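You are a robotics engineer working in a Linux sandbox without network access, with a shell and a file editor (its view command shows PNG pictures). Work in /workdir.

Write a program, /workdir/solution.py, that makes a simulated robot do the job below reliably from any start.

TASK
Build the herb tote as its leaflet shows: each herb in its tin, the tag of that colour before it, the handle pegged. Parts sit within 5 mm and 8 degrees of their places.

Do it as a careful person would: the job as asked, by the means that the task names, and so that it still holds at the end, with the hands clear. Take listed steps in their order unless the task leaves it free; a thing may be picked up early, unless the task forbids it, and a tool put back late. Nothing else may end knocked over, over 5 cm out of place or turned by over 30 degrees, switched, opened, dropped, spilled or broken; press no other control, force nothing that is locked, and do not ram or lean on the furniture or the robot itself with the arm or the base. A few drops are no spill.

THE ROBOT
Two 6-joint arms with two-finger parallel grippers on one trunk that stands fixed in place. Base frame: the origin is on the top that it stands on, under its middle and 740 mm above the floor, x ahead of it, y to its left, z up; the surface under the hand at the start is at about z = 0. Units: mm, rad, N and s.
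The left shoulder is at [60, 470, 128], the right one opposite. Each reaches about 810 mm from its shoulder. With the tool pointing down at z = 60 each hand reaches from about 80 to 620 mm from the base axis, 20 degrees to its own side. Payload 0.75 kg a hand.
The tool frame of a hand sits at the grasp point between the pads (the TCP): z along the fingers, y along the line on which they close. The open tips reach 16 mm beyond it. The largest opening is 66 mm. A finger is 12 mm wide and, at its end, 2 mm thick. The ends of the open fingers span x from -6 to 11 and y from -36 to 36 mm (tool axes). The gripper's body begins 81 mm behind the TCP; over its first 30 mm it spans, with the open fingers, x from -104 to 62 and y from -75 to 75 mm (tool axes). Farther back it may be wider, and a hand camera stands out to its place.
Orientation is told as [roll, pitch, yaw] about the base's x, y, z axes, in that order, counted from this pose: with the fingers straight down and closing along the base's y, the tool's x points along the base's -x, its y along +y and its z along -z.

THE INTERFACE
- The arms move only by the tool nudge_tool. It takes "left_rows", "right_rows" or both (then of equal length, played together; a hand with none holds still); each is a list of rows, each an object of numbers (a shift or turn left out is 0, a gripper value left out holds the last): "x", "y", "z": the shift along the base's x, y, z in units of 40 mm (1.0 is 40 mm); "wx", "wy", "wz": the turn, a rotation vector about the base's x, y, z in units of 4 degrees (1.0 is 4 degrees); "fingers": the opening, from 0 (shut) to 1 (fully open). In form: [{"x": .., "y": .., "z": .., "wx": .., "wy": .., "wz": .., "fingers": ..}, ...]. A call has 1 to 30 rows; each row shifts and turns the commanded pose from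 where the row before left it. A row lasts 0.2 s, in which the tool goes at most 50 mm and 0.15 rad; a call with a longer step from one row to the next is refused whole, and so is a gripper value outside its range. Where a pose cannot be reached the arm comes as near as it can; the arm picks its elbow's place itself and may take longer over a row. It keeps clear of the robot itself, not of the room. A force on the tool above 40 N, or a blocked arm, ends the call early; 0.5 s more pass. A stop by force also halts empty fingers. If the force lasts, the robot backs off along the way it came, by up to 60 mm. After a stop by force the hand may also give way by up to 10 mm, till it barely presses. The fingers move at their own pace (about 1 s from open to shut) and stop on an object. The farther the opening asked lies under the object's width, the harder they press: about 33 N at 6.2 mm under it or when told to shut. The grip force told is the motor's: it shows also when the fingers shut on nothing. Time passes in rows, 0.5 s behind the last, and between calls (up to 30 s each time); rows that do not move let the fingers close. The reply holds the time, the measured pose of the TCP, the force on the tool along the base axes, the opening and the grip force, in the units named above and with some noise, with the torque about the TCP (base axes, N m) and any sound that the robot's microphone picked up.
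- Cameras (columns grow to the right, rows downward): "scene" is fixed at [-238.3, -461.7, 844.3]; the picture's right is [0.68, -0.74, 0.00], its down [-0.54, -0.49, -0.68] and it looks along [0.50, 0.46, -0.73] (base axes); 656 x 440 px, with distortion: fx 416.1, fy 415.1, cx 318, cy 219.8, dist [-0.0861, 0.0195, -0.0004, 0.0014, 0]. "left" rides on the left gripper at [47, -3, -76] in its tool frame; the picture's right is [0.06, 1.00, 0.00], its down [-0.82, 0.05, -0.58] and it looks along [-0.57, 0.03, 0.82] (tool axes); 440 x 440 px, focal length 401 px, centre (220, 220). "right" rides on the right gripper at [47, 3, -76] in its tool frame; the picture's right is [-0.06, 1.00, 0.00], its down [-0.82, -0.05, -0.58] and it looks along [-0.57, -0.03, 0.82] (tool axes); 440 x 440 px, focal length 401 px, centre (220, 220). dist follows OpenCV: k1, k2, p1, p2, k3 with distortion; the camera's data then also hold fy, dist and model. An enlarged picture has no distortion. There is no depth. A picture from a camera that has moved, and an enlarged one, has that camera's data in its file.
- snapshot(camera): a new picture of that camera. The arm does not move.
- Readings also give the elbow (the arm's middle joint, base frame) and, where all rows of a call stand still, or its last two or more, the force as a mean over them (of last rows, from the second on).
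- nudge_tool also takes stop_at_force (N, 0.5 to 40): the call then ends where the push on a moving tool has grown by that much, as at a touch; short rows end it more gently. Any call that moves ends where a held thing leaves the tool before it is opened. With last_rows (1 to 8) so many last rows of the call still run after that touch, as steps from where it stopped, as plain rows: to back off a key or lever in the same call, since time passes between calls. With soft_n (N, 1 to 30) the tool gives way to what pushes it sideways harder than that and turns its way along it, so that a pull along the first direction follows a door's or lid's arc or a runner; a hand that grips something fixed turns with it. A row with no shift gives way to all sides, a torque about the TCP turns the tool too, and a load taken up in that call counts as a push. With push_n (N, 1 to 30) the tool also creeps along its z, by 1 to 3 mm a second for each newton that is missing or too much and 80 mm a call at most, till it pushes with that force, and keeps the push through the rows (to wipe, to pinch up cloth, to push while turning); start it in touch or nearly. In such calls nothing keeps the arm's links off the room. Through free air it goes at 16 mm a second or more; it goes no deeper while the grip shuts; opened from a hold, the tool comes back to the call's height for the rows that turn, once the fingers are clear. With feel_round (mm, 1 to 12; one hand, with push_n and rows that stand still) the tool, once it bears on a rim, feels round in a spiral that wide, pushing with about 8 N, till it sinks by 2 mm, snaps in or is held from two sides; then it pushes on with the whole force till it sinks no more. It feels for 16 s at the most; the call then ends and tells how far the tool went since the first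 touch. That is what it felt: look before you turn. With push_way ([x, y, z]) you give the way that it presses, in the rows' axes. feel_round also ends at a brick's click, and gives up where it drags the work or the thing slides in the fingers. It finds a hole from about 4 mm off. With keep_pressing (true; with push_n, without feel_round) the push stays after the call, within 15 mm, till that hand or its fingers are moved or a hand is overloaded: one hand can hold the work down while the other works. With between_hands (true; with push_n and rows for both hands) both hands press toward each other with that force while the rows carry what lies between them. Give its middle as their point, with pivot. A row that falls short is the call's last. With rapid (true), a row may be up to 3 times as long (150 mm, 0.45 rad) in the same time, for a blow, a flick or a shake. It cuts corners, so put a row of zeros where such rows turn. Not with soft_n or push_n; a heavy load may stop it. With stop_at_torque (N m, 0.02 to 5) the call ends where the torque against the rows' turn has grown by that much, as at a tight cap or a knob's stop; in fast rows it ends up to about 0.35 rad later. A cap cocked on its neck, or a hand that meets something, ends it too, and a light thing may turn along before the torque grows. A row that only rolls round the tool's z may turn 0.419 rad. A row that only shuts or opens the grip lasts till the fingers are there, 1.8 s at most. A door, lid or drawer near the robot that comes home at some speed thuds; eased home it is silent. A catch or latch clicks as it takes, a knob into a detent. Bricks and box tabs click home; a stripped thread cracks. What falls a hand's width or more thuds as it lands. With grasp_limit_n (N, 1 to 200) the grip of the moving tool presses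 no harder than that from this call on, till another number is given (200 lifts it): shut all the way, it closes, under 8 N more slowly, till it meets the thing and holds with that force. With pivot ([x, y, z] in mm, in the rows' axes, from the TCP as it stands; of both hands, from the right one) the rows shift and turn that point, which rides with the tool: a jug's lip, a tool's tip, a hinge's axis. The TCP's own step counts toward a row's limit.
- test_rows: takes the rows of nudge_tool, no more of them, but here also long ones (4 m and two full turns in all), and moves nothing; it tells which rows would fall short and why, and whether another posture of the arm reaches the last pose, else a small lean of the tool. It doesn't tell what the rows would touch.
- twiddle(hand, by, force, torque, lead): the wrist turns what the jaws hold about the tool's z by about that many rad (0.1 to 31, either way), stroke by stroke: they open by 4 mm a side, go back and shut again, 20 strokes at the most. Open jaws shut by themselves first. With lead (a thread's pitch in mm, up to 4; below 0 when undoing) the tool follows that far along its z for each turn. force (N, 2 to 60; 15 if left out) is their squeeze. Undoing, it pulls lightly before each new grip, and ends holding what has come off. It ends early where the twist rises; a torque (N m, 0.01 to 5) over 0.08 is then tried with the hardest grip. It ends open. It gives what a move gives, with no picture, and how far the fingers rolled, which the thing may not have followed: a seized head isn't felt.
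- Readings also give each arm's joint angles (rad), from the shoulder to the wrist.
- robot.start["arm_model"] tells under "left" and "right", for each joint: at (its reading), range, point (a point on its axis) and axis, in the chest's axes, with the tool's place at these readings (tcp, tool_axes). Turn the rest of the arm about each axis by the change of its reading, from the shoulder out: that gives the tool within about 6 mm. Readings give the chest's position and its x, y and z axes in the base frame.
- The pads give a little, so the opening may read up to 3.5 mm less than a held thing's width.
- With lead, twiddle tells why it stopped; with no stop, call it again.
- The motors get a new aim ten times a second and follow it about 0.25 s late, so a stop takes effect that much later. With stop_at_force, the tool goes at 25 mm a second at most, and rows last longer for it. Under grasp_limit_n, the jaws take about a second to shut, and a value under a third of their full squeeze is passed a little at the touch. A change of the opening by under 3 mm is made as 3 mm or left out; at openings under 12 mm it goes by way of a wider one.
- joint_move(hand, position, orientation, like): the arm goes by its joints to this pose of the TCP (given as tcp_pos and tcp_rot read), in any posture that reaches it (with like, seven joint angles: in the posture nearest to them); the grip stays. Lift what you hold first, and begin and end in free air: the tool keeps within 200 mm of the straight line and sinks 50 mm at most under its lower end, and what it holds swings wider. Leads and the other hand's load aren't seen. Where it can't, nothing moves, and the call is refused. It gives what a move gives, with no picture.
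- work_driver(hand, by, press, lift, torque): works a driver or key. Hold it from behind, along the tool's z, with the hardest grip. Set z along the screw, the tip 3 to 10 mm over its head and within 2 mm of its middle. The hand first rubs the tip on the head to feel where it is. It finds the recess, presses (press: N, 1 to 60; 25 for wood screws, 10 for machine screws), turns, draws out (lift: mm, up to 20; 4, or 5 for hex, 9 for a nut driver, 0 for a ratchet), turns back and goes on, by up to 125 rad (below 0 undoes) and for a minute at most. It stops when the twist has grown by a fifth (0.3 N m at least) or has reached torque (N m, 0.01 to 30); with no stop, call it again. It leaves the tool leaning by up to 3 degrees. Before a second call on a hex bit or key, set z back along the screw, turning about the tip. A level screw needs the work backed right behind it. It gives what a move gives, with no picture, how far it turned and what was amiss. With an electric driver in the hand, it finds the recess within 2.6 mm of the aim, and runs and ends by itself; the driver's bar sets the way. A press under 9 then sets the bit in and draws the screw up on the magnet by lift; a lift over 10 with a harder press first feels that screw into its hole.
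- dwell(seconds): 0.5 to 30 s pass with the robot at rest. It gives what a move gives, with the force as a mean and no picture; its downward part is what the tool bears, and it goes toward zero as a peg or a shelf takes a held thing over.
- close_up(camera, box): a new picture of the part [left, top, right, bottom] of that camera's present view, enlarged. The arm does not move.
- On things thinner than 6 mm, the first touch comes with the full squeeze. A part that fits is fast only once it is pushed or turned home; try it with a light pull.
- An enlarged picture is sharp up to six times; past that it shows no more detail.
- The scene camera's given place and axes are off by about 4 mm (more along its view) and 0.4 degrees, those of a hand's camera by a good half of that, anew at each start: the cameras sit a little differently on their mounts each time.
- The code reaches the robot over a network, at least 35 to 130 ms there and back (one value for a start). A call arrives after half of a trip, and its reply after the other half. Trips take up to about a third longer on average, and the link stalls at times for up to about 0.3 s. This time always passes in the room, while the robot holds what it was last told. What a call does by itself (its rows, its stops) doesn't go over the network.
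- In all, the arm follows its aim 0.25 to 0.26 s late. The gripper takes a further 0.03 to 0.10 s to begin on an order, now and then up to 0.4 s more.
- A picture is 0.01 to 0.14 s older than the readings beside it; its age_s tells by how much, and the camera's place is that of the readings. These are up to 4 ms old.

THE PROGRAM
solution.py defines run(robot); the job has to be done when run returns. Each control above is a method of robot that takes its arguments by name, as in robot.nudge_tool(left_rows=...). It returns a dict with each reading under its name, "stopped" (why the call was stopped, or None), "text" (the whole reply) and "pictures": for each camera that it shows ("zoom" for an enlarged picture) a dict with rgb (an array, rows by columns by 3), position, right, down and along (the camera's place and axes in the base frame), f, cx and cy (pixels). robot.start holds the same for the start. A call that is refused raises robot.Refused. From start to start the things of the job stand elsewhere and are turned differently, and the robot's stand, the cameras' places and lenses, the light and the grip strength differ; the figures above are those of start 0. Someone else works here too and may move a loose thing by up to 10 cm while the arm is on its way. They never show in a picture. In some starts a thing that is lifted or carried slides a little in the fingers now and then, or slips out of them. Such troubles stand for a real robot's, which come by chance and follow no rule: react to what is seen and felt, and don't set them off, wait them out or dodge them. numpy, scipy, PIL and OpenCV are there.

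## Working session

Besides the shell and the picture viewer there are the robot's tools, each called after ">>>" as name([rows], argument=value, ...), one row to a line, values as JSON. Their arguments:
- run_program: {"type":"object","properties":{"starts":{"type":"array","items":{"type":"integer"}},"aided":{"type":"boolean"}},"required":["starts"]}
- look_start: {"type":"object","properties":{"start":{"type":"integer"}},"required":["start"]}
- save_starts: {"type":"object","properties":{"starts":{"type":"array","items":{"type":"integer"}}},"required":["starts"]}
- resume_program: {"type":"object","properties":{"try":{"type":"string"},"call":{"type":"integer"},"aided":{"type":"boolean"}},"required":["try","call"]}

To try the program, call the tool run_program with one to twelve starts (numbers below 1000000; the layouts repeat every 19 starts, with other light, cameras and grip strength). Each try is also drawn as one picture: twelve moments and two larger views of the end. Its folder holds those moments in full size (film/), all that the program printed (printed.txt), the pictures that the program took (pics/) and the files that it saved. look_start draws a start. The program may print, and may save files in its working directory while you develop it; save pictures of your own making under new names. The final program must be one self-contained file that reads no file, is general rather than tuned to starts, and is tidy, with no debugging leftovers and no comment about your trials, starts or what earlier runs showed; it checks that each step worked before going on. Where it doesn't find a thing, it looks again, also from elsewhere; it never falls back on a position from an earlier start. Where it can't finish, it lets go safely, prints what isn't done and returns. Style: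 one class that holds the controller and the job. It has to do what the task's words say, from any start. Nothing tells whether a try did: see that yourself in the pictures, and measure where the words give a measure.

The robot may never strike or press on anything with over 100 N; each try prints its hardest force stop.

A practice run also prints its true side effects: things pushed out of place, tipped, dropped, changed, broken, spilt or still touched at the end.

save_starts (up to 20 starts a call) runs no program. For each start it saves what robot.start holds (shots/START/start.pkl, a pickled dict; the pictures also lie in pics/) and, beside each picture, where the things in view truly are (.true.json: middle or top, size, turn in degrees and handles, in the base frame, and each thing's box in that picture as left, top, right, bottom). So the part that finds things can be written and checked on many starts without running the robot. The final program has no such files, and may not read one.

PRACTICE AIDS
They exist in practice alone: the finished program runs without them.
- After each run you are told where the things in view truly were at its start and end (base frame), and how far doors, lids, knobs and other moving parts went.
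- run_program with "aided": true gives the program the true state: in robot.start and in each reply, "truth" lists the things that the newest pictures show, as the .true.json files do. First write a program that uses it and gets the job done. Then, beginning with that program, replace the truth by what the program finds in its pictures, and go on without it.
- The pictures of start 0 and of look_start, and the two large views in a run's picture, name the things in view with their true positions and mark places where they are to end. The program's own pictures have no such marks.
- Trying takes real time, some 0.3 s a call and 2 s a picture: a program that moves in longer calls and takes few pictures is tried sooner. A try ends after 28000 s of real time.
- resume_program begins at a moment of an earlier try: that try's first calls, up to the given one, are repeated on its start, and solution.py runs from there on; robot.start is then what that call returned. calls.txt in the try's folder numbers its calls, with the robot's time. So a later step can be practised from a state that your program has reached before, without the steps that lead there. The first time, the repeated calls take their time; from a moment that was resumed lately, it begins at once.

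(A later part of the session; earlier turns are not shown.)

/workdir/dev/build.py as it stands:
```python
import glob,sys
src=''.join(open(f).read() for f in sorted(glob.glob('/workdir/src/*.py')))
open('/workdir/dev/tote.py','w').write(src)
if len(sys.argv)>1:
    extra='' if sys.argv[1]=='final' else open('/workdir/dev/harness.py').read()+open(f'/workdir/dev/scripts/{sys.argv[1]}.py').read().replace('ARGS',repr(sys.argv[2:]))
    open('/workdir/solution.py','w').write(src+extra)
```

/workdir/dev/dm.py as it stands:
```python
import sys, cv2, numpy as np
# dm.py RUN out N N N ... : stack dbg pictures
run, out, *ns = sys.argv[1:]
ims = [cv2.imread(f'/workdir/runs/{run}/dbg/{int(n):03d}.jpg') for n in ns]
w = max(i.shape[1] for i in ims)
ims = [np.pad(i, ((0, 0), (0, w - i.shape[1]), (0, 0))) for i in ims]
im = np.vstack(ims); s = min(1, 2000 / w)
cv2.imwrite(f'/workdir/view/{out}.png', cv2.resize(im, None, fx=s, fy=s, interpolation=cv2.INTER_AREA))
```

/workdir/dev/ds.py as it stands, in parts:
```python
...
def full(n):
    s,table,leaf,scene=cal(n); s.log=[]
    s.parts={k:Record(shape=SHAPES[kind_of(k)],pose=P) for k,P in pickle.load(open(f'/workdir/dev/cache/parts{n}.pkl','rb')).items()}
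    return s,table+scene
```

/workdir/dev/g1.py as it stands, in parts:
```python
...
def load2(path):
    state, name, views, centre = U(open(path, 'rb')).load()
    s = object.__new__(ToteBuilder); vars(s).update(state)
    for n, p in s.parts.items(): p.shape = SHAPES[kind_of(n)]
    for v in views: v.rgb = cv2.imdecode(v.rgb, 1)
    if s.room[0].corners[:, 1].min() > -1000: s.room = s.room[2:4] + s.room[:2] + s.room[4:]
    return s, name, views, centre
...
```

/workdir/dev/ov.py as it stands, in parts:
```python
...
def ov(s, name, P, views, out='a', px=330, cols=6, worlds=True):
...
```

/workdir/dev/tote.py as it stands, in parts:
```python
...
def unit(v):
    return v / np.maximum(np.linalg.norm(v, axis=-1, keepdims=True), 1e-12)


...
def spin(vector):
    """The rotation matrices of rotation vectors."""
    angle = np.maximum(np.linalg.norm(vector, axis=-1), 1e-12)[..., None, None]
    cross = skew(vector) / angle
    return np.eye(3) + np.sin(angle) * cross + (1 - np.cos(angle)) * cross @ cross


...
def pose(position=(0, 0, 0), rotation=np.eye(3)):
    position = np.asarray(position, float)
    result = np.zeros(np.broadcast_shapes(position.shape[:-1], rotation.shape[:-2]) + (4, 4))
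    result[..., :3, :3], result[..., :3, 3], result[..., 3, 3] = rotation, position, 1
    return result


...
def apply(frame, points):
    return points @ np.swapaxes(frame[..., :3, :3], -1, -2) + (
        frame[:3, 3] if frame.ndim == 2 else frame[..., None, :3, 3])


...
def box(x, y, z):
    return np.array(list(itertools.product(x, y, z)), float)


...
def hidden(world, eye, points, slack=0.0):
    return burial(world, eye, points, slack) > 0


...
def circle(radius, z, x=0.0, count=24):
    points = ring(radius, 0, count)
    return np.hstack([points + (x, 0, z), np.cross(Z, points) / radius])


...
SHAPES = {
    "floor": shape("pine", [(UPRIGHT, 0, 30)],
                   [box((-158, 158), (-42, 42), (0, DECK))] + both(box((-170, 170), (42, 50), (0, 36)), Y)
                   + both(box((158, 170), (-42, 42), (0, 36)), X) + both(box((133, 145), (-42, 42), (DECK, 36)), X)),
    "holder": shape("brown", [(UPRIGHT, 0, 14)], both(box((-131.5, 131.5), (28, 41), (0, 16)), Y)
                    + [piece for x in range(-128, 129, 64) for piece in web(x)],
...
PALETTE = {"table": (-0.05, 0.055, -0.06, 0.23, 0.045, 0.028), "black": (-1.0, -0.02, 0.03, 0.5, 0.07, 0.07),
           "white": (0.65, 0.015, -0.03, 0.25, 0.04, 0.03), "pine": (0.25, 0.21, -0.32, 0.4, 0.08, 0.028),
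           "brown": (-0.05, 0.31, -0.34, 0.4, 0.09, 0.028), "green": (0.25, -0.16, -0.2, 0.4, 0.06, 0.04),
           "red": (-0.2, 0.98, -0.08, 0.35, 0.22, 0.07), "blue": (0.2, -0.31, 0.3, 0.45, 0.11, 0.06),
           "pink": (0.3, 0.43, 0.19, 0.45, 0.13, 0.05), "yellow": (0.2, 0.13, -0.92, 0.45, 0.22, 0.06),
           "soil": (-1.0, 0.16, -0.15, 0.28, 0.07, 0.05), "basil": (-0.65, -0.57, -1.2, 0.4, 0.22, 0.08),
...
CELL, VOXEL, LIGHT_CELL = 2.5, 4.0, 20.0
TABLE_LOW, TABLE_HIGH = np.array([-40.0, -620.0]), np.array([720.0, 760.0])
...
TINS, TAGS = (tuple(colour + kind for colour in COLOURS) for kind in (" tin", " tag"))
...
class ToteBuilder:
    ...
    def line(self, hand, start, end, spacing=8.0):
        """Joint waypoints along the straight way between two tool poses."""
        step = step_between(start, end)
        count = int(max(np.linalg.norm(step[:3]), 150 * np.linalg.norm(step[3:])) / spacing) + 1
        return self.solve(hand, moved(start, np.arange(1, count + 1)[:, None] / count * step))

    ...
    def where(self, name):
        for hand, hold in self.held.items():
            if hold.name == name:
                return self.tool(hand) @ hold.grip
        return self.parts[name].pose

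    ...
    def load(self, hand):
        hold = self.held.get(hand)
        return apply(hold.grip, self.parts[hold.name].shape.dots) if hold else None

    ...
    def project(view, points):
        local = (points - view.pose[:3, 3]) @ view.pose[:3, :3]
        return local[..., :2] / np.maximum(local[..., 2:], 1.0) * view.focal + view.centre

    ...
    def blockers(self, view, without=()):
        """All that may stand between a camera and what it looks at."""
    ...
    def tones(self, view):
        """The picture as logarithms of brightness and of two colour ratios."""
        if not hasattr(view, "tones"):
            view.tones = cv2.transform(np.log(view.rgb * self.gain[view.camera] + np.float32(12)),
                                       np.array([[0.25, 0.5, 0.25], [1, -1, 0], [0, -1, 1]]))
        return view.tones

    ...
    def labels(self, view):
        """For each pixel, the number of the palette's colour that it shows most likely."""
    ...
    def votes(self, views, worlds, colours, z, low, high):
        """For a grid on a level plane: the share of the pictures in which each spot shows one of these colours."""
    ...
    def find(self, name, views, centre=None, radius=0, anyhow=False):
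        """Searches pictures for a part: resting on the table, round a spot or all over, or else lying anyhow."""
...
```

View /workdir/view/a.png

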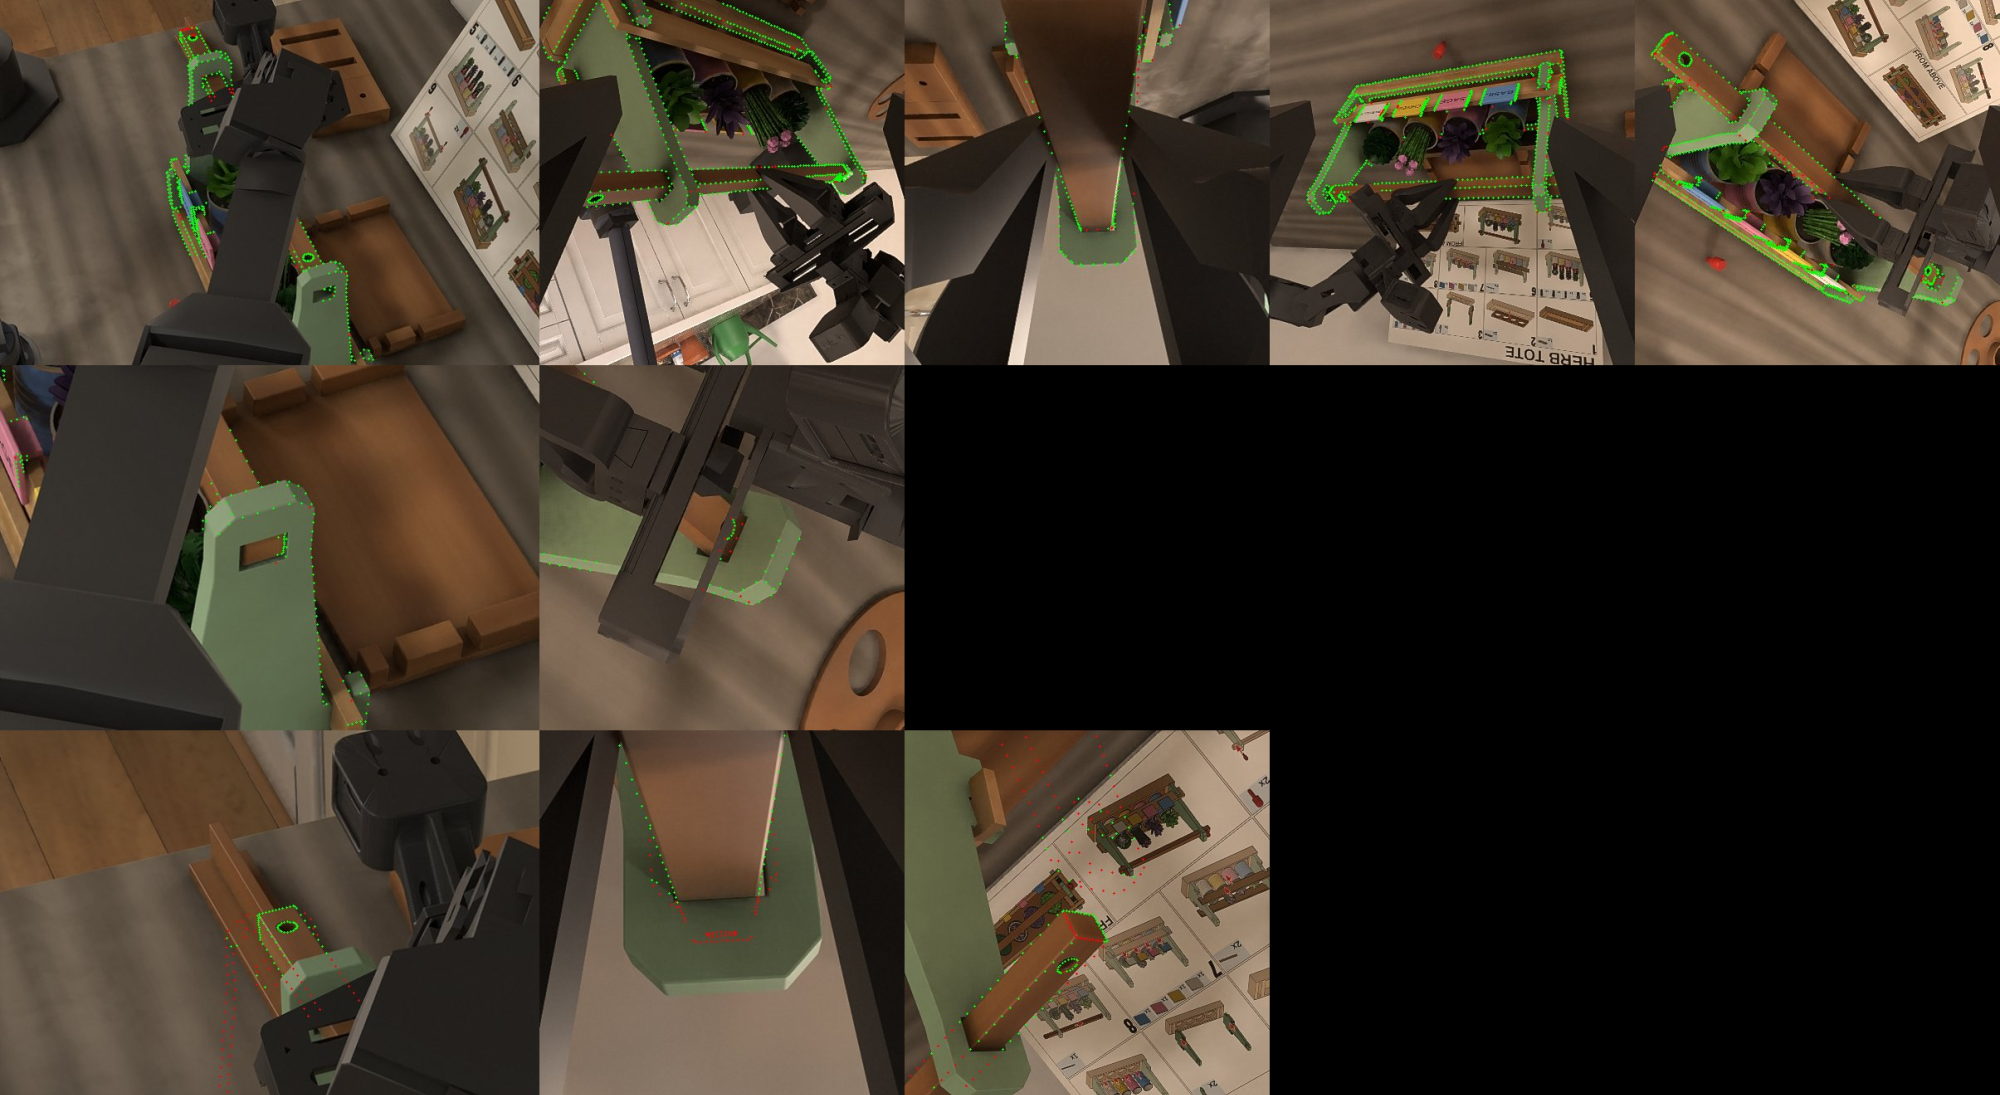

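```bash
cd /workdir; grep -n "pink tag\|TROUBLE\|!!\|LOST\|BUG" runs/032_start66/log.txt | cut -c1-260 | head -40; grep -n "find" runs/032_start66/log.txt | sed -n 1,24p | cut -c1-100
```

```text
20: 130   37  find pink tag False
25: 206   60  find pink tag False
604:1291  143  > locate pink tag
605:1367  150   find pink tag False
606:1367  150  TROUBLE pink tag it was not found
607:1367  150  > locate pink tag
608:1441  157   find pink tag False
609:1441  157  TROUBLE pink tag it was not found
682:1601  166  TROUBLE white tag its place was lost from sight
688:1615  167  TROUBLE white tag its place was lost from sight
708:1660  172  > locate pink tag
709:1731  178   find pink tag False
710:1731  178  TROUBLE pink tag it was not found
711:1731  178  > locate pink tag
712:1806  184   find pink tag False
713:1806  184  TROUBLE pink tag it was not found
770:1924  191  > locate pink tag
771:1997  198   find pink tag False
772:1997  198  TROUBLE pink tag it was not found
773:1997  198  > locate pink tag
774:2067  205   find pink tag False
775:2067  205  TROUBLE pink tag it was not found
1: 130   11  find floor True [262.5 178.1  18.7] up [-0. -0.  1.]
2: 130   12  find board 1 True [469.6 571.6 113.5] up [0. 0. 1.]
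3: 130   13  find board 2 True [473.2 636.2 114.3] up [-0.  0.  1.]
4: 130   14  find slat 1 True [403.9 194.3  21.5] up [-0. -0.  1.]
5: 130   16  find slat 2 True [443.7 196.3  21.8] up [-0.  0.  1.]
6: 130   17  find holder True [269.7 535.2   7.1] up [-0.  0.  1.]
7: 130   24  find handle True [520.5 153.1   7.5] up [-0.  1.  0.]
8: 130   24  find stand True [469.  566.8  12. ] up [-0.  0.  1.]
9: 130   25  find rack True [471.9 198.    9. ] up [-0. -0.  1.]
10: 130   26  find rail True [364.6 534.5  16.2] up [-0. -0.  1.]
11: 130   27  find blue tin True [ 286.7 -132.2   41.5] up [-0. -0.  1.]
12: 130   28  find pink tin True [107.2  61.6  40.7] up [ 0. -0.  1.]
13: 130   28  find yellow tin True [ 406.6 -215.5   41.3] up [-0. -0.  1.]
14: 130   29  find white tin True [360.6 -32.2  40.9] up [-0. -0.  1.]
15: 130   30  find basil True [ 113.6 -276.9   64.7] up [-0. -0.  1.]
16: 130   30  find sage True [ 522.2 -181.8   66.9] up [ 0. -0.  1.]
17: 130   31  find chives True [582.5 -68.1  74.6] up [ 0. -0.  1.]
18: 130   32  find parsley True [ 173.9 -174.3   63.7] up [-0.  0.  1.]
19: 130   34  find blue tag True [595.9 628.5   9.3] up [-0.  -0.7 -0.7]
20: 130   37  find pink tag False
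21: 130   39  find yellow tag True [319.9 391.8  14. ] up [ 0.6 -0.8  0. ]
22: 130   42  find white tag True [602.8 498.5   9.3] up [-0.  -0.7 -0.7]
23: 130   42  find peg 1 True [110.7 350.9  20.5] up [-0. -0.  1.]
24: 130   43  find peg 2 True [335.1 692.9  19.8] up [-0.  0.  1.]
```

```bash
cd /workdir; grep -n "TROUBLE\|!!\|LOST\|BUG\|CHECKP\|FINAL" runs/032_start70/log.txt | cut -c1-200 | tail -24
```

```text
247: 569   68  CHECKPOINT yellow tin 569
280: 623   72  CHECKPOINT white tin 623
318: 693   76  CHECKPOINT basil 693
354: 751   79  CHECKPOINT sage 751
392: 823   83  CHECKPOINT chives 823
431: 886   86  CHECKPOINT parsley 886
470: 970   97  CHECKPOINT slat 1 970
517:1073  109  CHECKPOINT slat 2 1073
574:1191  116  CHECKPOINT blue tag 1191
627:1312  124  TROUBLE pink tag it did not come to rest in its place
679:1428  131  CHECKPOINT yellow tag 1428
718:1504  136  TROUBLE white tag the fingers met something
844:1809  152  TROUBLE white tag it would not go in
902:1937  159  CHECKPOINT pink tag 1937
954:2048  168  CHECKPOINT white tag 2048
1037:2196  184  CHECKPOINT handle 2196
1079:2263  197  CHECKPOINT peg 1 2263
1119:2343  209  CHECKPOINT peg 2 2343
1124:2352  211  FINAL
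1165:2449  221  TROUBLE blue tag the fingers missed it
1182:2474  222  TROUBLE blue tag the fingers missed it
1198:2499  224  TROUBLE blue tag the fingers missed it
1214:2523  225  TROUBLE blue tag the fingers missed it
1230:2544  226  TROUBLE blue tag the fingers missed it
```

```bash
cd /workdir; ls runs/032_start66/dumps; cat dev/s3.py dev/g1.py dev/ov.py| head -90; cat src/17_colours.py; sed -n 660,690p runs/032_start66/log.txt | cut -c1-260
```

```text
find130_peg_2.pkl
find1367_pink_tag.pkl
find1441_pink_tag.pkl
find1731_pink_tag.pkl
find1806_pink_tag.pkl
find1997_pink_tag.pkl
find2067_pink_tag.pkl
find206_pink_tag.pkl
"""Offline: repeat the survey search on a run's dumped views. s3.py RUN_startS name..."""
from g1 import *
class T(ToteBuilder):
    def rated(s, b, v, w):
        r = super().rated(b, v, w); print('   ', apply(b.pose, b.model.middle).round(), b.pose[2, :3].round(1), 'yaw', np.degrees(np.arctan2(b.pose[1,0], b.pose[0,0])).round(), f'c{b.cover:.2f} s{b.support:.2f} n{b.seen} m{b.merit:.2f}'); return r
if __name__ == '__main__':
    s, _, views, _ = load2(glob.glob(f'/workdir/runs/{sys.argv[1]}/dumps/find*peg_2.pkl')[0]); s.__class__ = T
    for name in SEARCH_ORDER[SEARCH_ORDER.index(sys.argv[2]):]: s.parts.pop(name, None)
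    for name in sys.argv[2:]:
        print(name); print(s.find(name, views))
"""Offline: the search for fallen parts on dumped views. g1.py k/n [kind]"""
from fd import *
from ds import NAMES
import time
def load2(path):
    state, name, views, centre = U(open(path, 'rb')).load()
    s = object.__new__(ToteBuilder); vars(s).update(state)
    for n, p in s.parts.items(): p.shape = SHAPES[kind_of(n)]
    for v in views: v.rgb = cv2.imdecode(v.rgb, 1)
    if s.room[0].corners[:, 1].min() > -1000: s.room = s.room[2:4] + s.room[:2] + s.room[4:]
    return s, name, views, centre
def true_of(s, name):
    c = {}
    for t in s.seen_true:
        if NAMES.get(t['name'], t['name'].replace(' herb', '').replace(' plug', '')) == kind_of(name): c[tuple(np.round(np.array(t['centre']) / 5))] = t
    c = [t for t in c.values() if not any(kind_of(n) == kind_of(name) and np.linalg.norm(s.middle(n) - t['centre']) < 6 for n in s.parts)]
    return c
def draw(s, name, P, views, text, at=None):
    m = SHAPES[kind_of(name)]; mid = apply(P, m.middle) if at is None else np.array(at); ims = []
    order = sorted(views, key=lambda v: np.linalg.norm((s.project(v, mid) - v.centre) / v.size) + 0.3 * (v.camera == 'scene'))[:2]
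    for v in order:
        c = s.project(v, mid); r = 0.6 * m.size.max() * v.focal / apply(inverse(v.pose), mid)[2] + 8; k = 100 / r
        im = cv2.warpAffine(v.rgb[..., ::-1], np.array([[k, 0, 100 - k * c[0]], [0, k, 100 - k * c[1]]]), (200, 200), flags=cv2.INTER_CUBIC); im = (255 * (im / 255) ** 0.75).astype(np.uint8)
        if P is not None:
            pts = s.edges_seen(m, P, v, gather([('t', pose(-999 * Z), TRUNK[0])]))[0]
            for p in (s.project(v, pts) - c) * k + 100: cv2.circle(im, (int(p[0]), int(p[1])), 0, (255, 255, 0), -1)
        ims.append(im)
    im = np.hstack(ims); cv2.putText(im, text, (3, 12), 0, 0.4, (0, 255, 255), 1); return im
if __name__ == '__main__':
    k, n = map(int, sys.argv[1].split('/')); os.makedirs('/workdir/view/g', exist_ok=True)
    files = [f for f in sorted(glob.glob(f'/workdir/runs/{os.environ.get("RUN", "026")}_*/dumps/*.pkl'), key=lambda f: (f.split('/')[-1].split('_')[-1][:3] in ('tin', 'tag') and f.split('_')[-1] or f.split('/')[-1], f)) if len(sys.argv) < 3 or any(a in f for a in sys.argv[2:])]
    for f in files[k::n]:
        s, name, views, centre = load2(f); t = time.time(); b = s.rummage(name, views); t = time.time() - t; T = true_of(s, name); st = f.split('start')[1].split('/')[0]
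        tr = min(T, key=lambda q: np.linalg.norm(np.array(q['centre']) - (apply(b.pose, b.model.middle) if b else centre)), default=None)
        err = np.linalg.norm(tr['centre'] - apply(b.pose, b.model.middle)) if b and tr else -1
        txt = f"{st} {name} e{err:.0f} " + (f"s{b.support:.2f} c{b.cover:.2f} m{b.merit:.2f}" if b else 'None')
        print(txt, (f"z{tr['centre'][2]:.0f} t{tr['tilt']} d{np.linalg.norm((tr['centre'] - centre)[:2]):.0f}" if tr else 'unseen'), f'{t:.0f}s', flush=True)
        if b or tr: cv2.imwrite(f'/workdir/view/g/{kind_of(name).split()[-1]}_{st}_{name[0]}.png', draw(s, name, b.pose if b else None, views, txt, tr['centre'] if tr else None))
"""ov(s, name, pose, views): overlays of a model in all views that show it -> view/a.png"""
from g1 import *
def ov(s, name, P, views, out='a', px=330, cols=6, worlds=True):
    m = SHAPES[kind_of(name)]; mid = apply(P, m.middle); ims = []
    for v in views:
        c = s.project(v, mid); d = apply(inverse(v.pose), mid)[2]
        if d < 0 or (c < -40).any() or (c > v.size + 40).any(): continue
        r = 0.65 * m.size.max() * v.focal / d + 8; k = px / 2 / r
        im = cv2.warpAffine(v.rgb[..., ::-1], np.array([[k, 0, px / 2 - k * c[0]], [0, k, px / 2 - k * c[1]]]), (px, px), flags=cv2.INTER_CUBIC); im = (255 * (im / 255) ** 0.75).astype(np.uint8)
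        pts = s.edges_seen(m, P, v, s.blockers(v, [name]))[0]
        for p in (s.project(v, pts) - c) * k + px / 2: cv2.circle(im, (int(p[0]), int(p[1])), 1, (0, 0, 255), -1)
        cv2.putText(im, v.camera, (3, 12), 0, 0.4, (0, 255, 255), 1); ims.append(im)
    ims += [0 * ims[0]] * (-len(ims) % cols)
    cv2.imwrite(f'/workdir/view/{out}.png', np.vstack([np.hstack(ims[k:k + cols]) for k in range(0, len(ims), cols)]))


# -------------------------------------------------------------------- the colours

# Logarithms of brightness against the table, of red over green and of blue over green; then their spreads:
# of the brightness, of the colour's strength, of its hue.
PALETTE = {"table": (-0.05, 0.055, -0.06, 0.23, 0.045, 0.028), "black": (-1.0, -0.02, 0.03, 0.5, 0.07, 0.07),
           "white": (0.65, 0.015, -0.03, 0.25, 0.04, 0.03), "pine": (0.25, 0.21, -0.32, 0.4, 0.08, 0.028),
           "brown": (-0.05, 0.31, -0.34, 0.4, 0.09, 0.028), "green": (0.25, -0.16, -0.2, 0.4, 0.06, 0.04),
           "red": (-0.2, 0.98, -0.08, 0.35, 0.22, 0.07), "blue": (0.2, -0.31, 0.3, 0.45, 0.11, 0.06),
           "pink": (0.3, 0.43, 0.19, 0.45, 0.13, 0.05), "yellow": (0.2, 0.13, -0.92, 0.45, 0.22, 0.06),
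           "soil": (-1.0, 0.16, -0.15, 0.28, 0.07, 0.05), "basil": (-0.65, -0.57, -1.2, 0.4, 0.22, 0.08),
           "sage": (-0.85, 0.18, 0.37, 0.4, 0.11, 0.06), "chives": (-0.55, -0.42, -0.62, 0.4, 0.17, 0.06),
           "blossom": (0.15, 0.3, 0.28, 0.4, 0.1, 0.04), "parsley": (-1.25, -0.62, -0.74, 0.35, 0.22, 0.1),
           "lemon": (0.75, -0.01, -0.5, 0.22, 0.14, 0.04)}
PAPER = 230.0
WOODS = ("pine", "brown")
CELL, VOXEL, LIGHT_CELL = 2.5, 4.0, 20.0
TABLE_LOW, TABLE_HIGH = np.array([-40.0, -620.0]), np.array([720.0, 760.0])
PARKING = ((40, -470), (540, 470))  # the table is sure to reach from one arm's foot to the other's
1555  165   fit#144 l [white tag s0.79 n118 d[-0.3  0.3 -0.9 -0.3 -0.3  0.1]]
1556  165   settle left = 0.90
1557  165   fit#145 l [white tag s0.75 n121 d[ 0.3  0.2 -0.1 -0.  -0.4 -0.1]]
1559  165   settle left = 0.68
1562  165   advance short 0.7 err [-0.4  0.8  0.5  0.1  0.2  0.2] F [-6.  -1.5  0.7] w 59.8
1564  165   settle left = 0.84
1565  165   fingers left 0.0 -> 42.8 32.9
1566  165  > hand_over white tag right  [254.8  80.  293.5]
1573  166   fit#146 slr [white tag s0.63 n310 d[0.9 0.6 0.8 0.1 0.  0.4]]
1574  166   fingers right 60.0 -> 59.8 0.1
1576  166   settle right = 0.88
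1577  166   fit#147 r [white tag s0.76 n54 d[-0.   1.2 -0.5  6.5  0.3 -0.7]]
1581  166   settle right = 1.92
1582  166   fit#148 r [white tag s0.71 n73 d[ 0.1 -0.9  0.  -3.6 -0.6 -0.3]]
1586  166   settle right = 0.95
1589  166   advance short -0.9 err [ 0.4  1.9  0.7  0.5 -0.1 -0.1] F [0.1 0.3 2.5] w 59.8
1592  166   settle right = 1.26
1593  166   fingers right 0.0 -> 42.8 33.0
1593  166   > let_go left
1595  166    fingers left 60.0 -> 59.8 0.0
1596  166  > put white tag right
1601  166    fit#149 sr [white tag s0.77 n103 d[-0.  -0.3 -0.8 -0.4 -0.7 -0.2]] [slat 2 s0.00 n0 d[0. 0. 0. 0. 0. 0.]] [floor s0.00 n0 d[0. 0. 0. 0. 0. 0.]]
1601  166  TROUBLE white tag its place was lost from sight
1601  166  > locate floor
1611  167   fit#150 slll [floor s0.71 n551 d[-1.  -0.3  0.7  0.1  0.1  0. ]]
1611  167  plan white tag give 0 (2.0, ['right w44 k0 at[ 0. -1. 12.] z[-0.   0.8 -0.6]'])
1611  167  > put white tag right
1615  167    fit#151 sr [white tag s0.75 n100 d[-0.2 -0.  -0.1  0.2  0.2 -0.1]] [slat 2 s0.00 n0 d[0. 0. 0. 0. 0. 0.]] [floor s0.00 n0 d[0. 0. 0. 0. 0. 0.]]
1615  167  TROUBLE white tag its place was lost from sight
1615  171  plan white tag give 0 (5.1, ['right w44 k0 at[-0. -0. 12.] z[-0.   0.8 -0.6]', 'left w44 k0 at[  0.  -2. -12.] z[0.  0.3 0.9]'])
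1615  171  > set_down white tag 
```

```bash
cd /workdir; python3 dev/build.py >/dev/null; cd dev; cat > t1.py <<'E'
from ov import *
from s3 import T
s,name,views,c=load2('/workdir/runs/032_start66/dumps/find206_pink_tag.pkl'); s.__class__=T
m=SHAPES[name]; P=pose((168,563,9),spin(m.rests[0][0]))@pose(-m.middle)
print(len(views)); m2=Record(**{**vars(m),'size':m.size*2.5}); SHAPES[name]=m2
ov(s,name,P,views,px=250,cols=7); SHAPES[name]=m
print(s.find(name,views,np.array([168,563,9.]),30))
w=[s.blockers(v,[name]) for v in views]
v=s.votes(views,w,m.colours,18,np.array([140,535.]),np.array([200,595.])); print((v[::2,::2]*10).round().astype(int))
E
OMP_NUM_THREADS=1 python3 t1.py
```

```text
77
False
[[0 0 0 1 0 1 0 0 0 0 0 0 0]
 [0 0 1 1 1 1 1 1 0 0 0 0 0]
 [0 0 3 5 2 6 2 2 1 0 0 0 0]
 [0 1 2 3 0 1 5 4 4 0 0 0 0]
 [0 2 2 2 3 0 3 4 2 1 0 0 0]
 [0 0 0 1 5 0 2 2 2 2 0 0 0]
 [0 0 1 2 2 0 0 2 5 2 0 0 0]
 [0 0 2 1 1 0 0 3 2 0 0 0 0]
 [0 0 0 0 0 2 0 1 3 2 0 0 0]
 [0 0 0 1 0 2 0 0 1 5 0 0 0]
 [0 0 0 2 0 0 1 3 3 0 0 0 0]
 [0 0 0 0 1 3 0 0 1 0 0 0 0]
 [0 0 0 0 0 0 0 0 0 0 2 0 0]]
```

View /workdir/view/a.png

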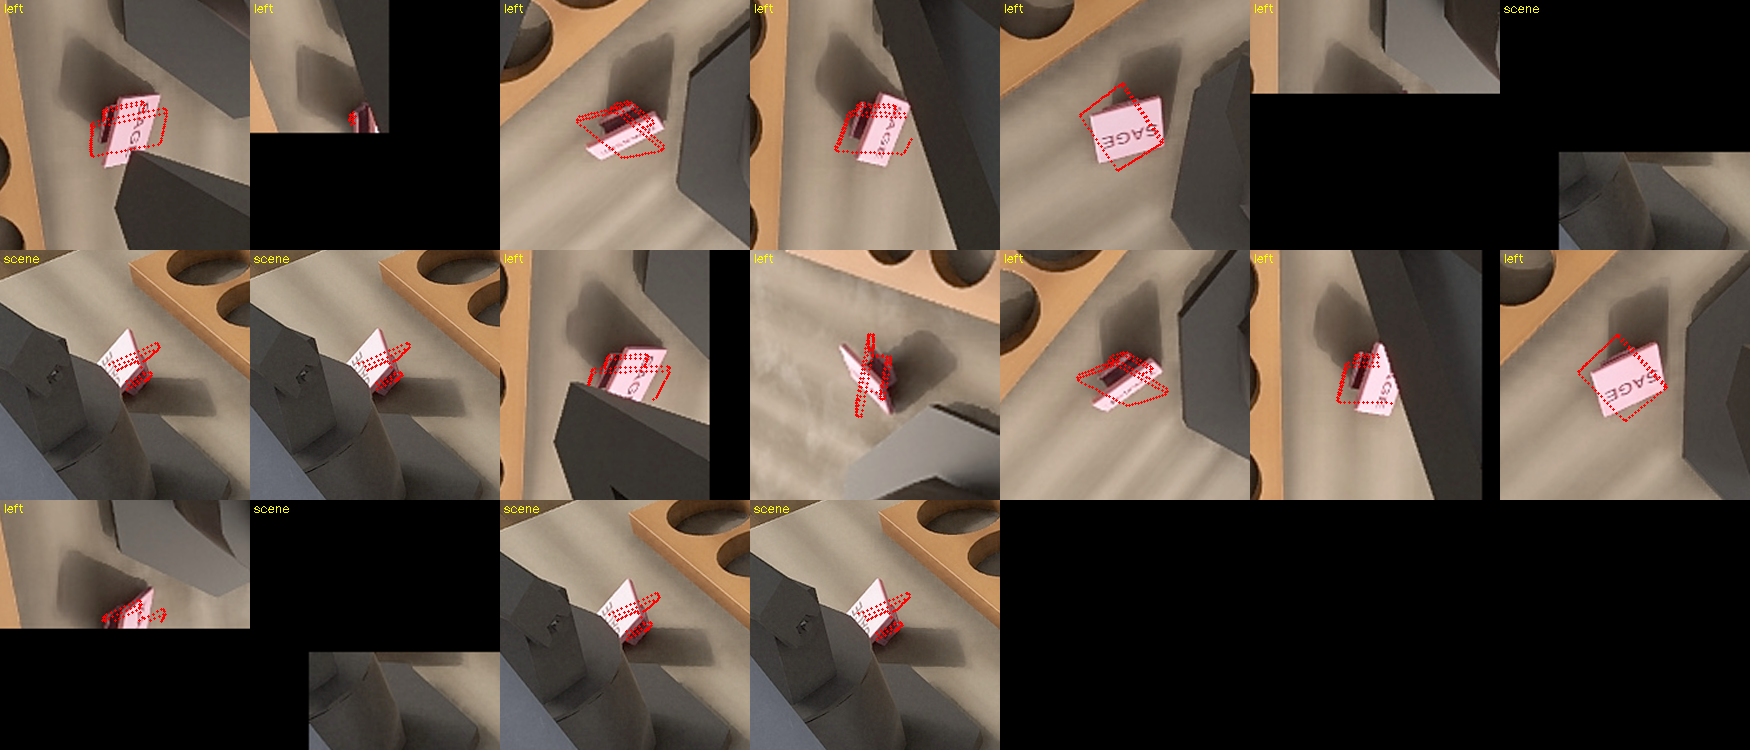

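```bash
cd /workdir/dev; cat s4.py; cat > t2.py <<'E'
from g1 import *
import pickle
out=[]
names=list(PALETTE)+['none']
for f in sorted(glob.glob('/workdir/runs/0[23][28]_*/dumps/find*peg_2.pkl')):
    s,_,views,_=load2(f); st=f.split('start')[1].split('/')[0]
    if st=='66':
        import tote
        keep=SHAPES['pink tag'].colours; SHAPES['pink tag'].colours=keep+['white',None,'blossom']; print(s.find('pink tag',views,np.array([168,563,9.]),30)); SHAPES['pink tag'].colours=keep
    for n in TAGS:
        if n not in s.parts: print(st,n,'missing'); continue
        P=s.where(n); rows=[]
        for v in views:
            eye=v.pose[:3,3]
            for side,y,zs in ((-1,-3,(-15,-12,-9,11,15)),(1,0,(10,13,16))):
                pts=apply(P,box(np.linspace(-17,17,8),(y,),zs)); px=s.project(v,pts).round().astype(int)
                if side*unit(eye-pts[0])@P[:3,1]<0.3 or not ((px>0)&(px<v.size)).all() or hidden(s.blockers(v,[n]),eye,pts,-2).any(): continue
                t=np.median(s.tones(v)[px[:,1],px[:,0]],0); cell=((pts[0,:2]-TABLE_LOW)//LIGHT_CELL).astype(int).clip(0,np.array(s.light.shape)-1); t[0]-=s.light[tuple(cell)]
                lab=np.bincount(s.labels(v)[px[:,1],px[:,0]]).argmax()
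                rows.append((st,n,v.camera,side,t,np.median(v.rgb[px[:,1],px[:,0]],0),names[lab]))
        out+=rows
pickle.dump(out,open('cache/tagtones.pkl','wb'))
E
OMP_NUM_THREADS=1 python3 t2.py
```

```text
"""Offline regression of the survey search on all dumped surveys. s4.py k/n seed [names]"""
from g1 import *
import ds, time
k, n = map(int, sys.argv[1].split('/')); seed = int(sys.argv[2]); only = sys.argv[3:]
files = sorted(glob.glob('/workdir/runs/*/dumps/find[12]??_peg_2.pkl'))
if os.environ.get('OLD'): files = ds.FULL
class T(ToteBuilder):
    def search(s, *a):
        s.last = super().search(*a); return s.last
for f in files[k::n]:
    if isinstance(f, int):
        s, table, leaf, scene = ds.cal(f); views = table + scene; st = f; s.fallen = {}; s.room = list(UNSEEN); s.find('floor', views)
    else:
        s, _, views, _ = load2(f); st = int(f.split('start')[1].split('/')[0])
    s.__class__ = T; s.random = np.random.default_rng(seed); TT = ds.things(st); out = []; t0 = time.time()
    for name in SEARCH_ORDER: s.parts.pop(name, None)
    for name in SEARCH_ORDER[:int(only[0]) if only else None]:
        carried = {"stand": "board", "rack": "slat"}.get(name); spots = [s.middle(o) for o in s.parts if kind_of(o) == carried]
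        ok = s.find(name, views, np.mean(spots, 0) if spots else None, 50); tr = [t for t in TT if t['kind'] == kind_of(name)]
        if not ok: out.append(f'MISS {name}'); continue
        if name == 'stand':
            e = np.linalg.norm((s.middle(name) - np.mean(spots, 0))[:2]); 
            if abs(e - 38) > 6: out.append(f'stand e{e:.0f}')
        if tr:
            t = min(tr, key=lambda t: np.linalg.norm(s.middle(name) - t['centre'])); e = np.linalg.norm(s.middle(name) - t['centre'])
            tilt = np.degrees(np.arccos(np.clip(s.where(name)[2, 2], -1, 1)))
            if e > 9 and (len(tr) > 1 or name[-1] not in '12') or abs(tilt - t['tilt']) > 25 and name not in TAGS: out.append(f'WRONG {name} e{e:.0f} t{tilt:.0f}/{t["tilt"]}')
        if s.last.support < 0.53: out.append(f'{name} s{s.last.support:.2f}')
    print(st, f'{time.time() - t0:.0f}s', ', '.join(out), flush=True)
True
```

```bash
cd /workdir/dev; cat > t3.py <<'E'
import pickle, numpy as np, cv2, collections
np.set_printoptions(precision=2,suppress=True,linewidth=200)
R=pickle.load(open('cache/tagtones.pkl','rb'))
for n in ('blue tag','pink tag','yellow tag','white tag'):
    r=[x for x in R if x[1]==n]; print(n,len(r),collections.Counter(x[6] for x in r))
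    by=collections.defaultdict(list)
    for x in r:
        if x[6] not in (n.split()[0],'lemon'): by[x[0],x[2]].append(x)
    for k,v in by.items(): print('   ',k,len(v),'of',sum(x[0]==k[0] and x[2]==k[1] for x in r),np.median([x[4] for x in v],0),np.median([x[5] for x in v],0),collections.Counter(x[6] for x in v).most_common(2))
im=np.full((800,1600,3),255,np.uint8); C={'blue tag':(255,0,0),'pink tag':(200,0,255),'yellow tag':(0,180,200),'white tag':(90,90,90)}
for x in R:
    t=x[4]; cv2.circle(im,(int(400+t[1]*500),int(250-t[2]*500)),2,C[x[1]],-1); cv2.circle(im,(int(1200+np.hypot(t[1],t[2])*400-300),int(500-t[0]*350)),2,C[x[1]],-1)
cv2.line(im,(0,250),(800,250),(0,0,0)); cv2.line(im,(400,0),(400,800),(0,0,0)); cv2.line(im,(900,500),(1600,500),(0,0,0)); cv2.line(im,(900,150),(1600,150),(200,200,200)); cv2.line(im,(900,0),(900,800),(0,0,0))
cv2.imwrite('/workdir/view/a.png',im)
E
python3 t3.py
```

```text
blue tag 105 Counter({'blue': 105})
pink tag 86 Counter({'pink': 84, 'blossom': 2})
    ('66', 'left') 1 of 1 [0.54 0.15 0.16] [233.5 186.  201.5] [('blossom', 1)]
    ('73', 'left') 1 of 2 [0.93 0.15 0.13] [249. 197. 208.] [('blossom', 1)]
yellow tag 105 Counter({'yellow': 98, 'lemon': 6, 'green': 1})
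    ('61', 'left') 1 of 1 [ 0.82 -0.04 -0.13] [251.  253.5 205. ] [('green', 1)]
white tag 104 Counter({'white': 102, 'table': 2})
    ('24', 'left') 1 of 3 [ 0.03  0.01 -0.04] [59.  56.5 50. ] [('table', 1)]
    ('66', 'left') 1 of 2 [ 0.23  0.03 -0.07] [103.  92.  78.] [('table', 1)]
```

View /workdir/view/a.png

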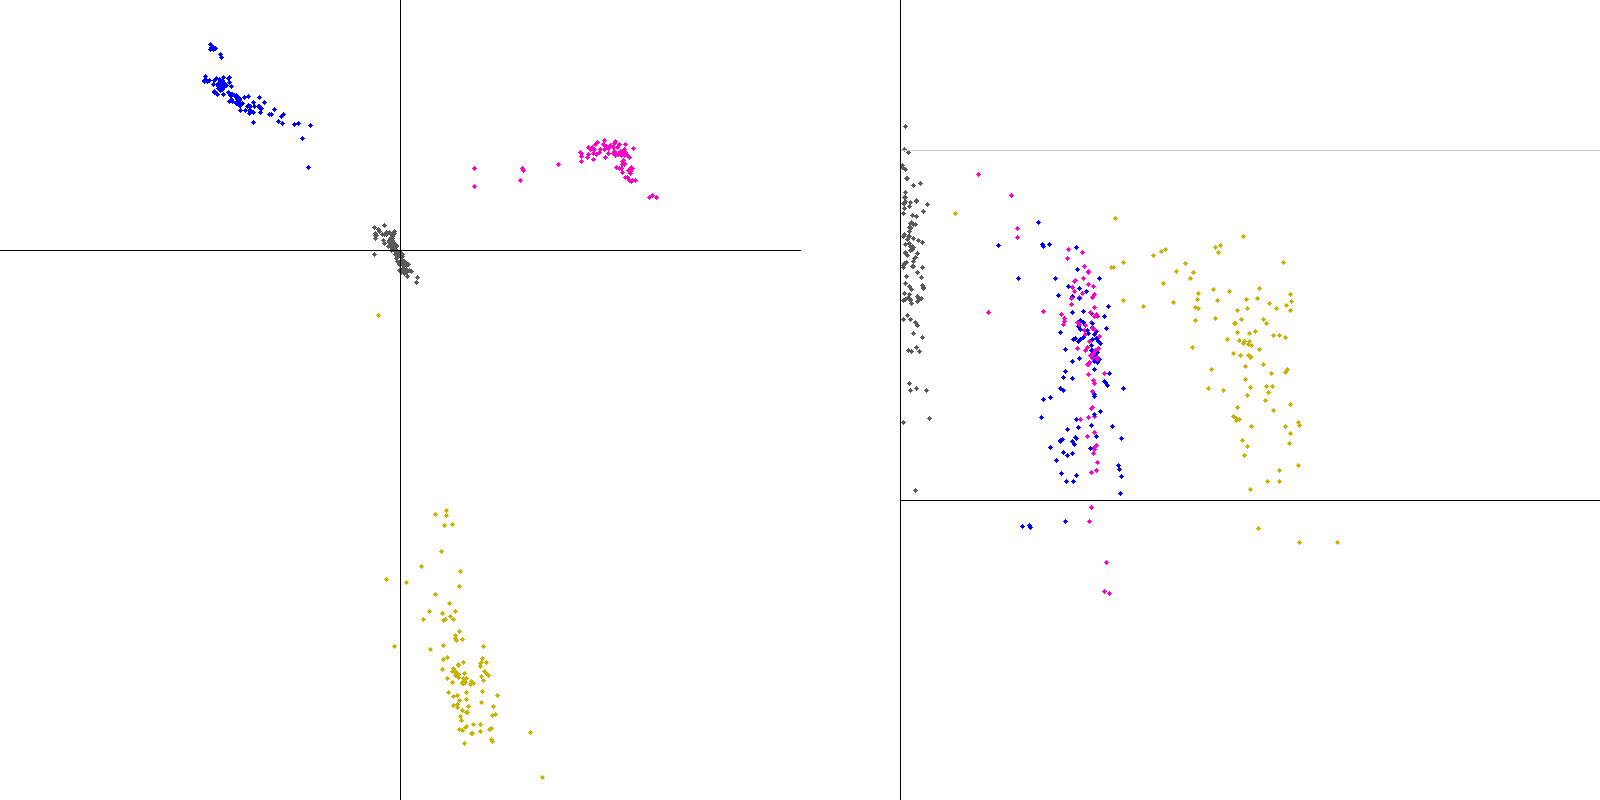

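```bash
cd /workdir; python3 dev/dm.py 032_start66 a 149 151; sed -n 1594,1616p runs/032_start66/calls.txt | cut -c1-200 | tr '\n' ';'; sed -n 688,707p runs/032_start66/log.txt | cut -c1-230; cat src/30_camera.py
```

```text
1594 3140.1 s nudge_tool;1595 3141.5 s nudge_tool;1596 3144.4 s nudge_tool;1597 3150.4 s nudge_tool;1598 3157.2 s nudge_tool;1599 3163.8 s nudge_tool;1600 3164.0 s close_up;1601 3164.1 s close_up;1602 3164.5 s close_up;1603 3170.4 s nudge_tool;1604 3172.2 s nudge_tool;1605 3172.4 s close_up;1606 3179.1 s nudge_tool;1607 3184.1 s nudge_tool;1608 3184.2 s close_up;1609 3191.0 s nudge_tool;1610 3194.6 s nudge_tool;1611 3194.8 s close_up;1612 3201.5 s nudge_tool;1613 3202.6 s nudge_tool;1614 3202.7 s close_up;1615 3202.8 s close_up;1616 3213.0 s nudge_tool;1615  167  TROUBLE white tag its place was lost from sight
1615  171  plan white tag give 0 (5.1, ['right w44 k0 at[-0. -0. 12.] z[-0.   0.8 -0.6]', 'left w44 k0 at[  0.  -2. -12.] z[0.  0.3 0.9]'])
1615  171  > set_down white tag 
1615  171   > hand_over white tag left  [318.1  34.3 317. ]
1621  171    fit#152 srl [white tag s0.68 n217 d[-0.  -0.9 -1.1 -1.6  0.5 -0.1]]
1622  171    fingers left 60.0 -> 59.8 0.0
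1625  171    settle left = 1.23
1626  171    fit#153 l [white tag s0.70 n106 d[-0.1 -0.1  0.6 -1.2 -0.3  0. ]]
1627  171    settle left = 1.00
1628  171    fit#154 l [white tag s0.74 n111 d[ 0.2 -0.6 -0.4  1.6 -0.1 -0.7]]
1632  171    settle left = 0.72
1635  171    advance short -0.7 err [ 0.7  0.1 -2.3  0.2  0.2 -0.1] F [-3.6  4.3 -1.7] w 59.8
1637  171    settle left = 0.94
1638  171    fingers left 0.0 -> 42.8 32.6
1638  171    > let_go right
1640  171     fingers right 60.0 -> 59.8 0.1
1651  172   fit#155 slr [white tag s0.63 n263 d[ 0.3 -0.7  1.  -0.8 -0.   0.1]]
1657  172   advance short 1.3 err [ 1.5  0.3  1.3 -0.2 -0.1  0.3] F [0.1 5.6 6.2] w 42.8
1657  172   > let_go left
1659  172    fingers left 60.0 -> 59.8 0.0
    # ---------------------------------------------------------------- cameras

    @staticmethod
    def given_pose(picture):
        axes = np.array([picture["right"], picture["down"], picture["along"]], float).T
        return pose(picture["position"], Rotation.from_matrix(axes).as_matrix())

    def place_view(self, view):
        """Works out where the camera truly was."""
        view.tool = view.given
        if view.camera in HANDS:
            view.tool = self.tool(view.camera, self.motors(view.camera, view.told[view.camera]) + self.offset[view.camera])
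        view.pose = view.tool @ self.mount[view.camera]

    def look(self, camera, window=None):
        """A picture without distortion: all that the camera sees, or an enlarged window of it."""
        height, width = self.lens[camera]["rgb"].shape[:2]
        window = [0, 0, width, height] if window is None else [int(round(edge)) for edge in window]
        picture = self.call("close_up", camera=camera, box=window)["pictures"]["zoom"]
        if camera in HANDS:
            self.told[camera] = self.given_pose(picture) @ inverse(self.given_mount[camera])
            self.read[camera] = self.motors(camera, self.told[camera])
        return self.view_of(camera, picture)

    def view_of(self, camera, picture):
        """A picture's lens, with the camera and the arms as they stand now."""
        view = Record(camera=camera, rgb=np.ascontiguousarray(picture["rgb"], np.uint8), focal=picture["f"],
                      size=np.array(picture["rgb"].shape[1::-1]), centre=np.array([picture["cx"], picture["cy"]]) - 0.5,
                      given=self.given_pose(picture), told=dict(self.told), width=dict(self.width))
        self.place_view(view)
        return view

    def look_at(self, camera, points, border=1.08):
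        """An enlarged picture round some points, or None where the camera can't have them in view."""
        whole = self.view_of(camera, self.lens[camera])
        pixels, size = self.project(whole, points), whole.size
        if ((pixels > 0) & (pixels < size)).all(1).mean() < 0.1:
            return None
        low, high = np.clip(pixels.min(0), 0, size), np.clip(pixels.max(0), 0, size)
        half = size / 2 * np.clip(((high - low) / size).max() * border, 1 / 6, 1)
        middle = np.clip((low + high) / 2, half, size - half)
        return self.look(camera, np.r_[middle - half, middle + half])

    @staticmethod
    def project(view, points):
        local = (points - view.pose[:3, 3]) @ view.pose[:3, :3]
        return local[..., :2] / np.maximum(local[..., 2:], 1.0) * view.focal + view.centre

    @staticmethod
    def rays(view, pixels):
        return np.c_[(pixels - view.centre) / view.focal, np.ones(len(pixels))] @ view.pose[:3, :3].T

    def aiming(self, hand, eyes, targets, rolls):
        """Joint angles that put the hand's camera at the eyes, facing the targets."""
        along = unit(np.asarray(targets, float) - eyes)
        outward = unit((eyes - SHOULDER[hand]) * [1, 1, 0])
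        right = unit(np.cross(-outward - Z, along))
        axes = np.stack([right, np.cross(along, right), along], -1) @ about(Z, rolls)
        return self.solve(hand, pose(eyes, axes) @ inverse(self.mount[hand]))

    def vantages(self, hand, target, near, far, count=5000):
        """Free postures in which the hand's camera faces a spot."""
        ways = unit(self.random.normal(size=(count, 3)))
        ways[:, 2] = np.abs(ways[:, 2])
        eyes = target + ways * self.random.uniform(near, far, (count, 1))
        q = self.aiming(hand, eyes, target, self.random.uniform(-np.pi, np.pi, count))
        q = q[(self.leeway(hand, q) > 0.1) & (q[:, 4] > 0.55) & (np.abs(q[:, 0] + 0.3 * SIDE[hand]) < 1.6)][:160]
        return q[self.clearance(hand, q, self.obstacles(hand), hand_balls(FULL_OPENING), 36) > 35] if len(q) else q
```

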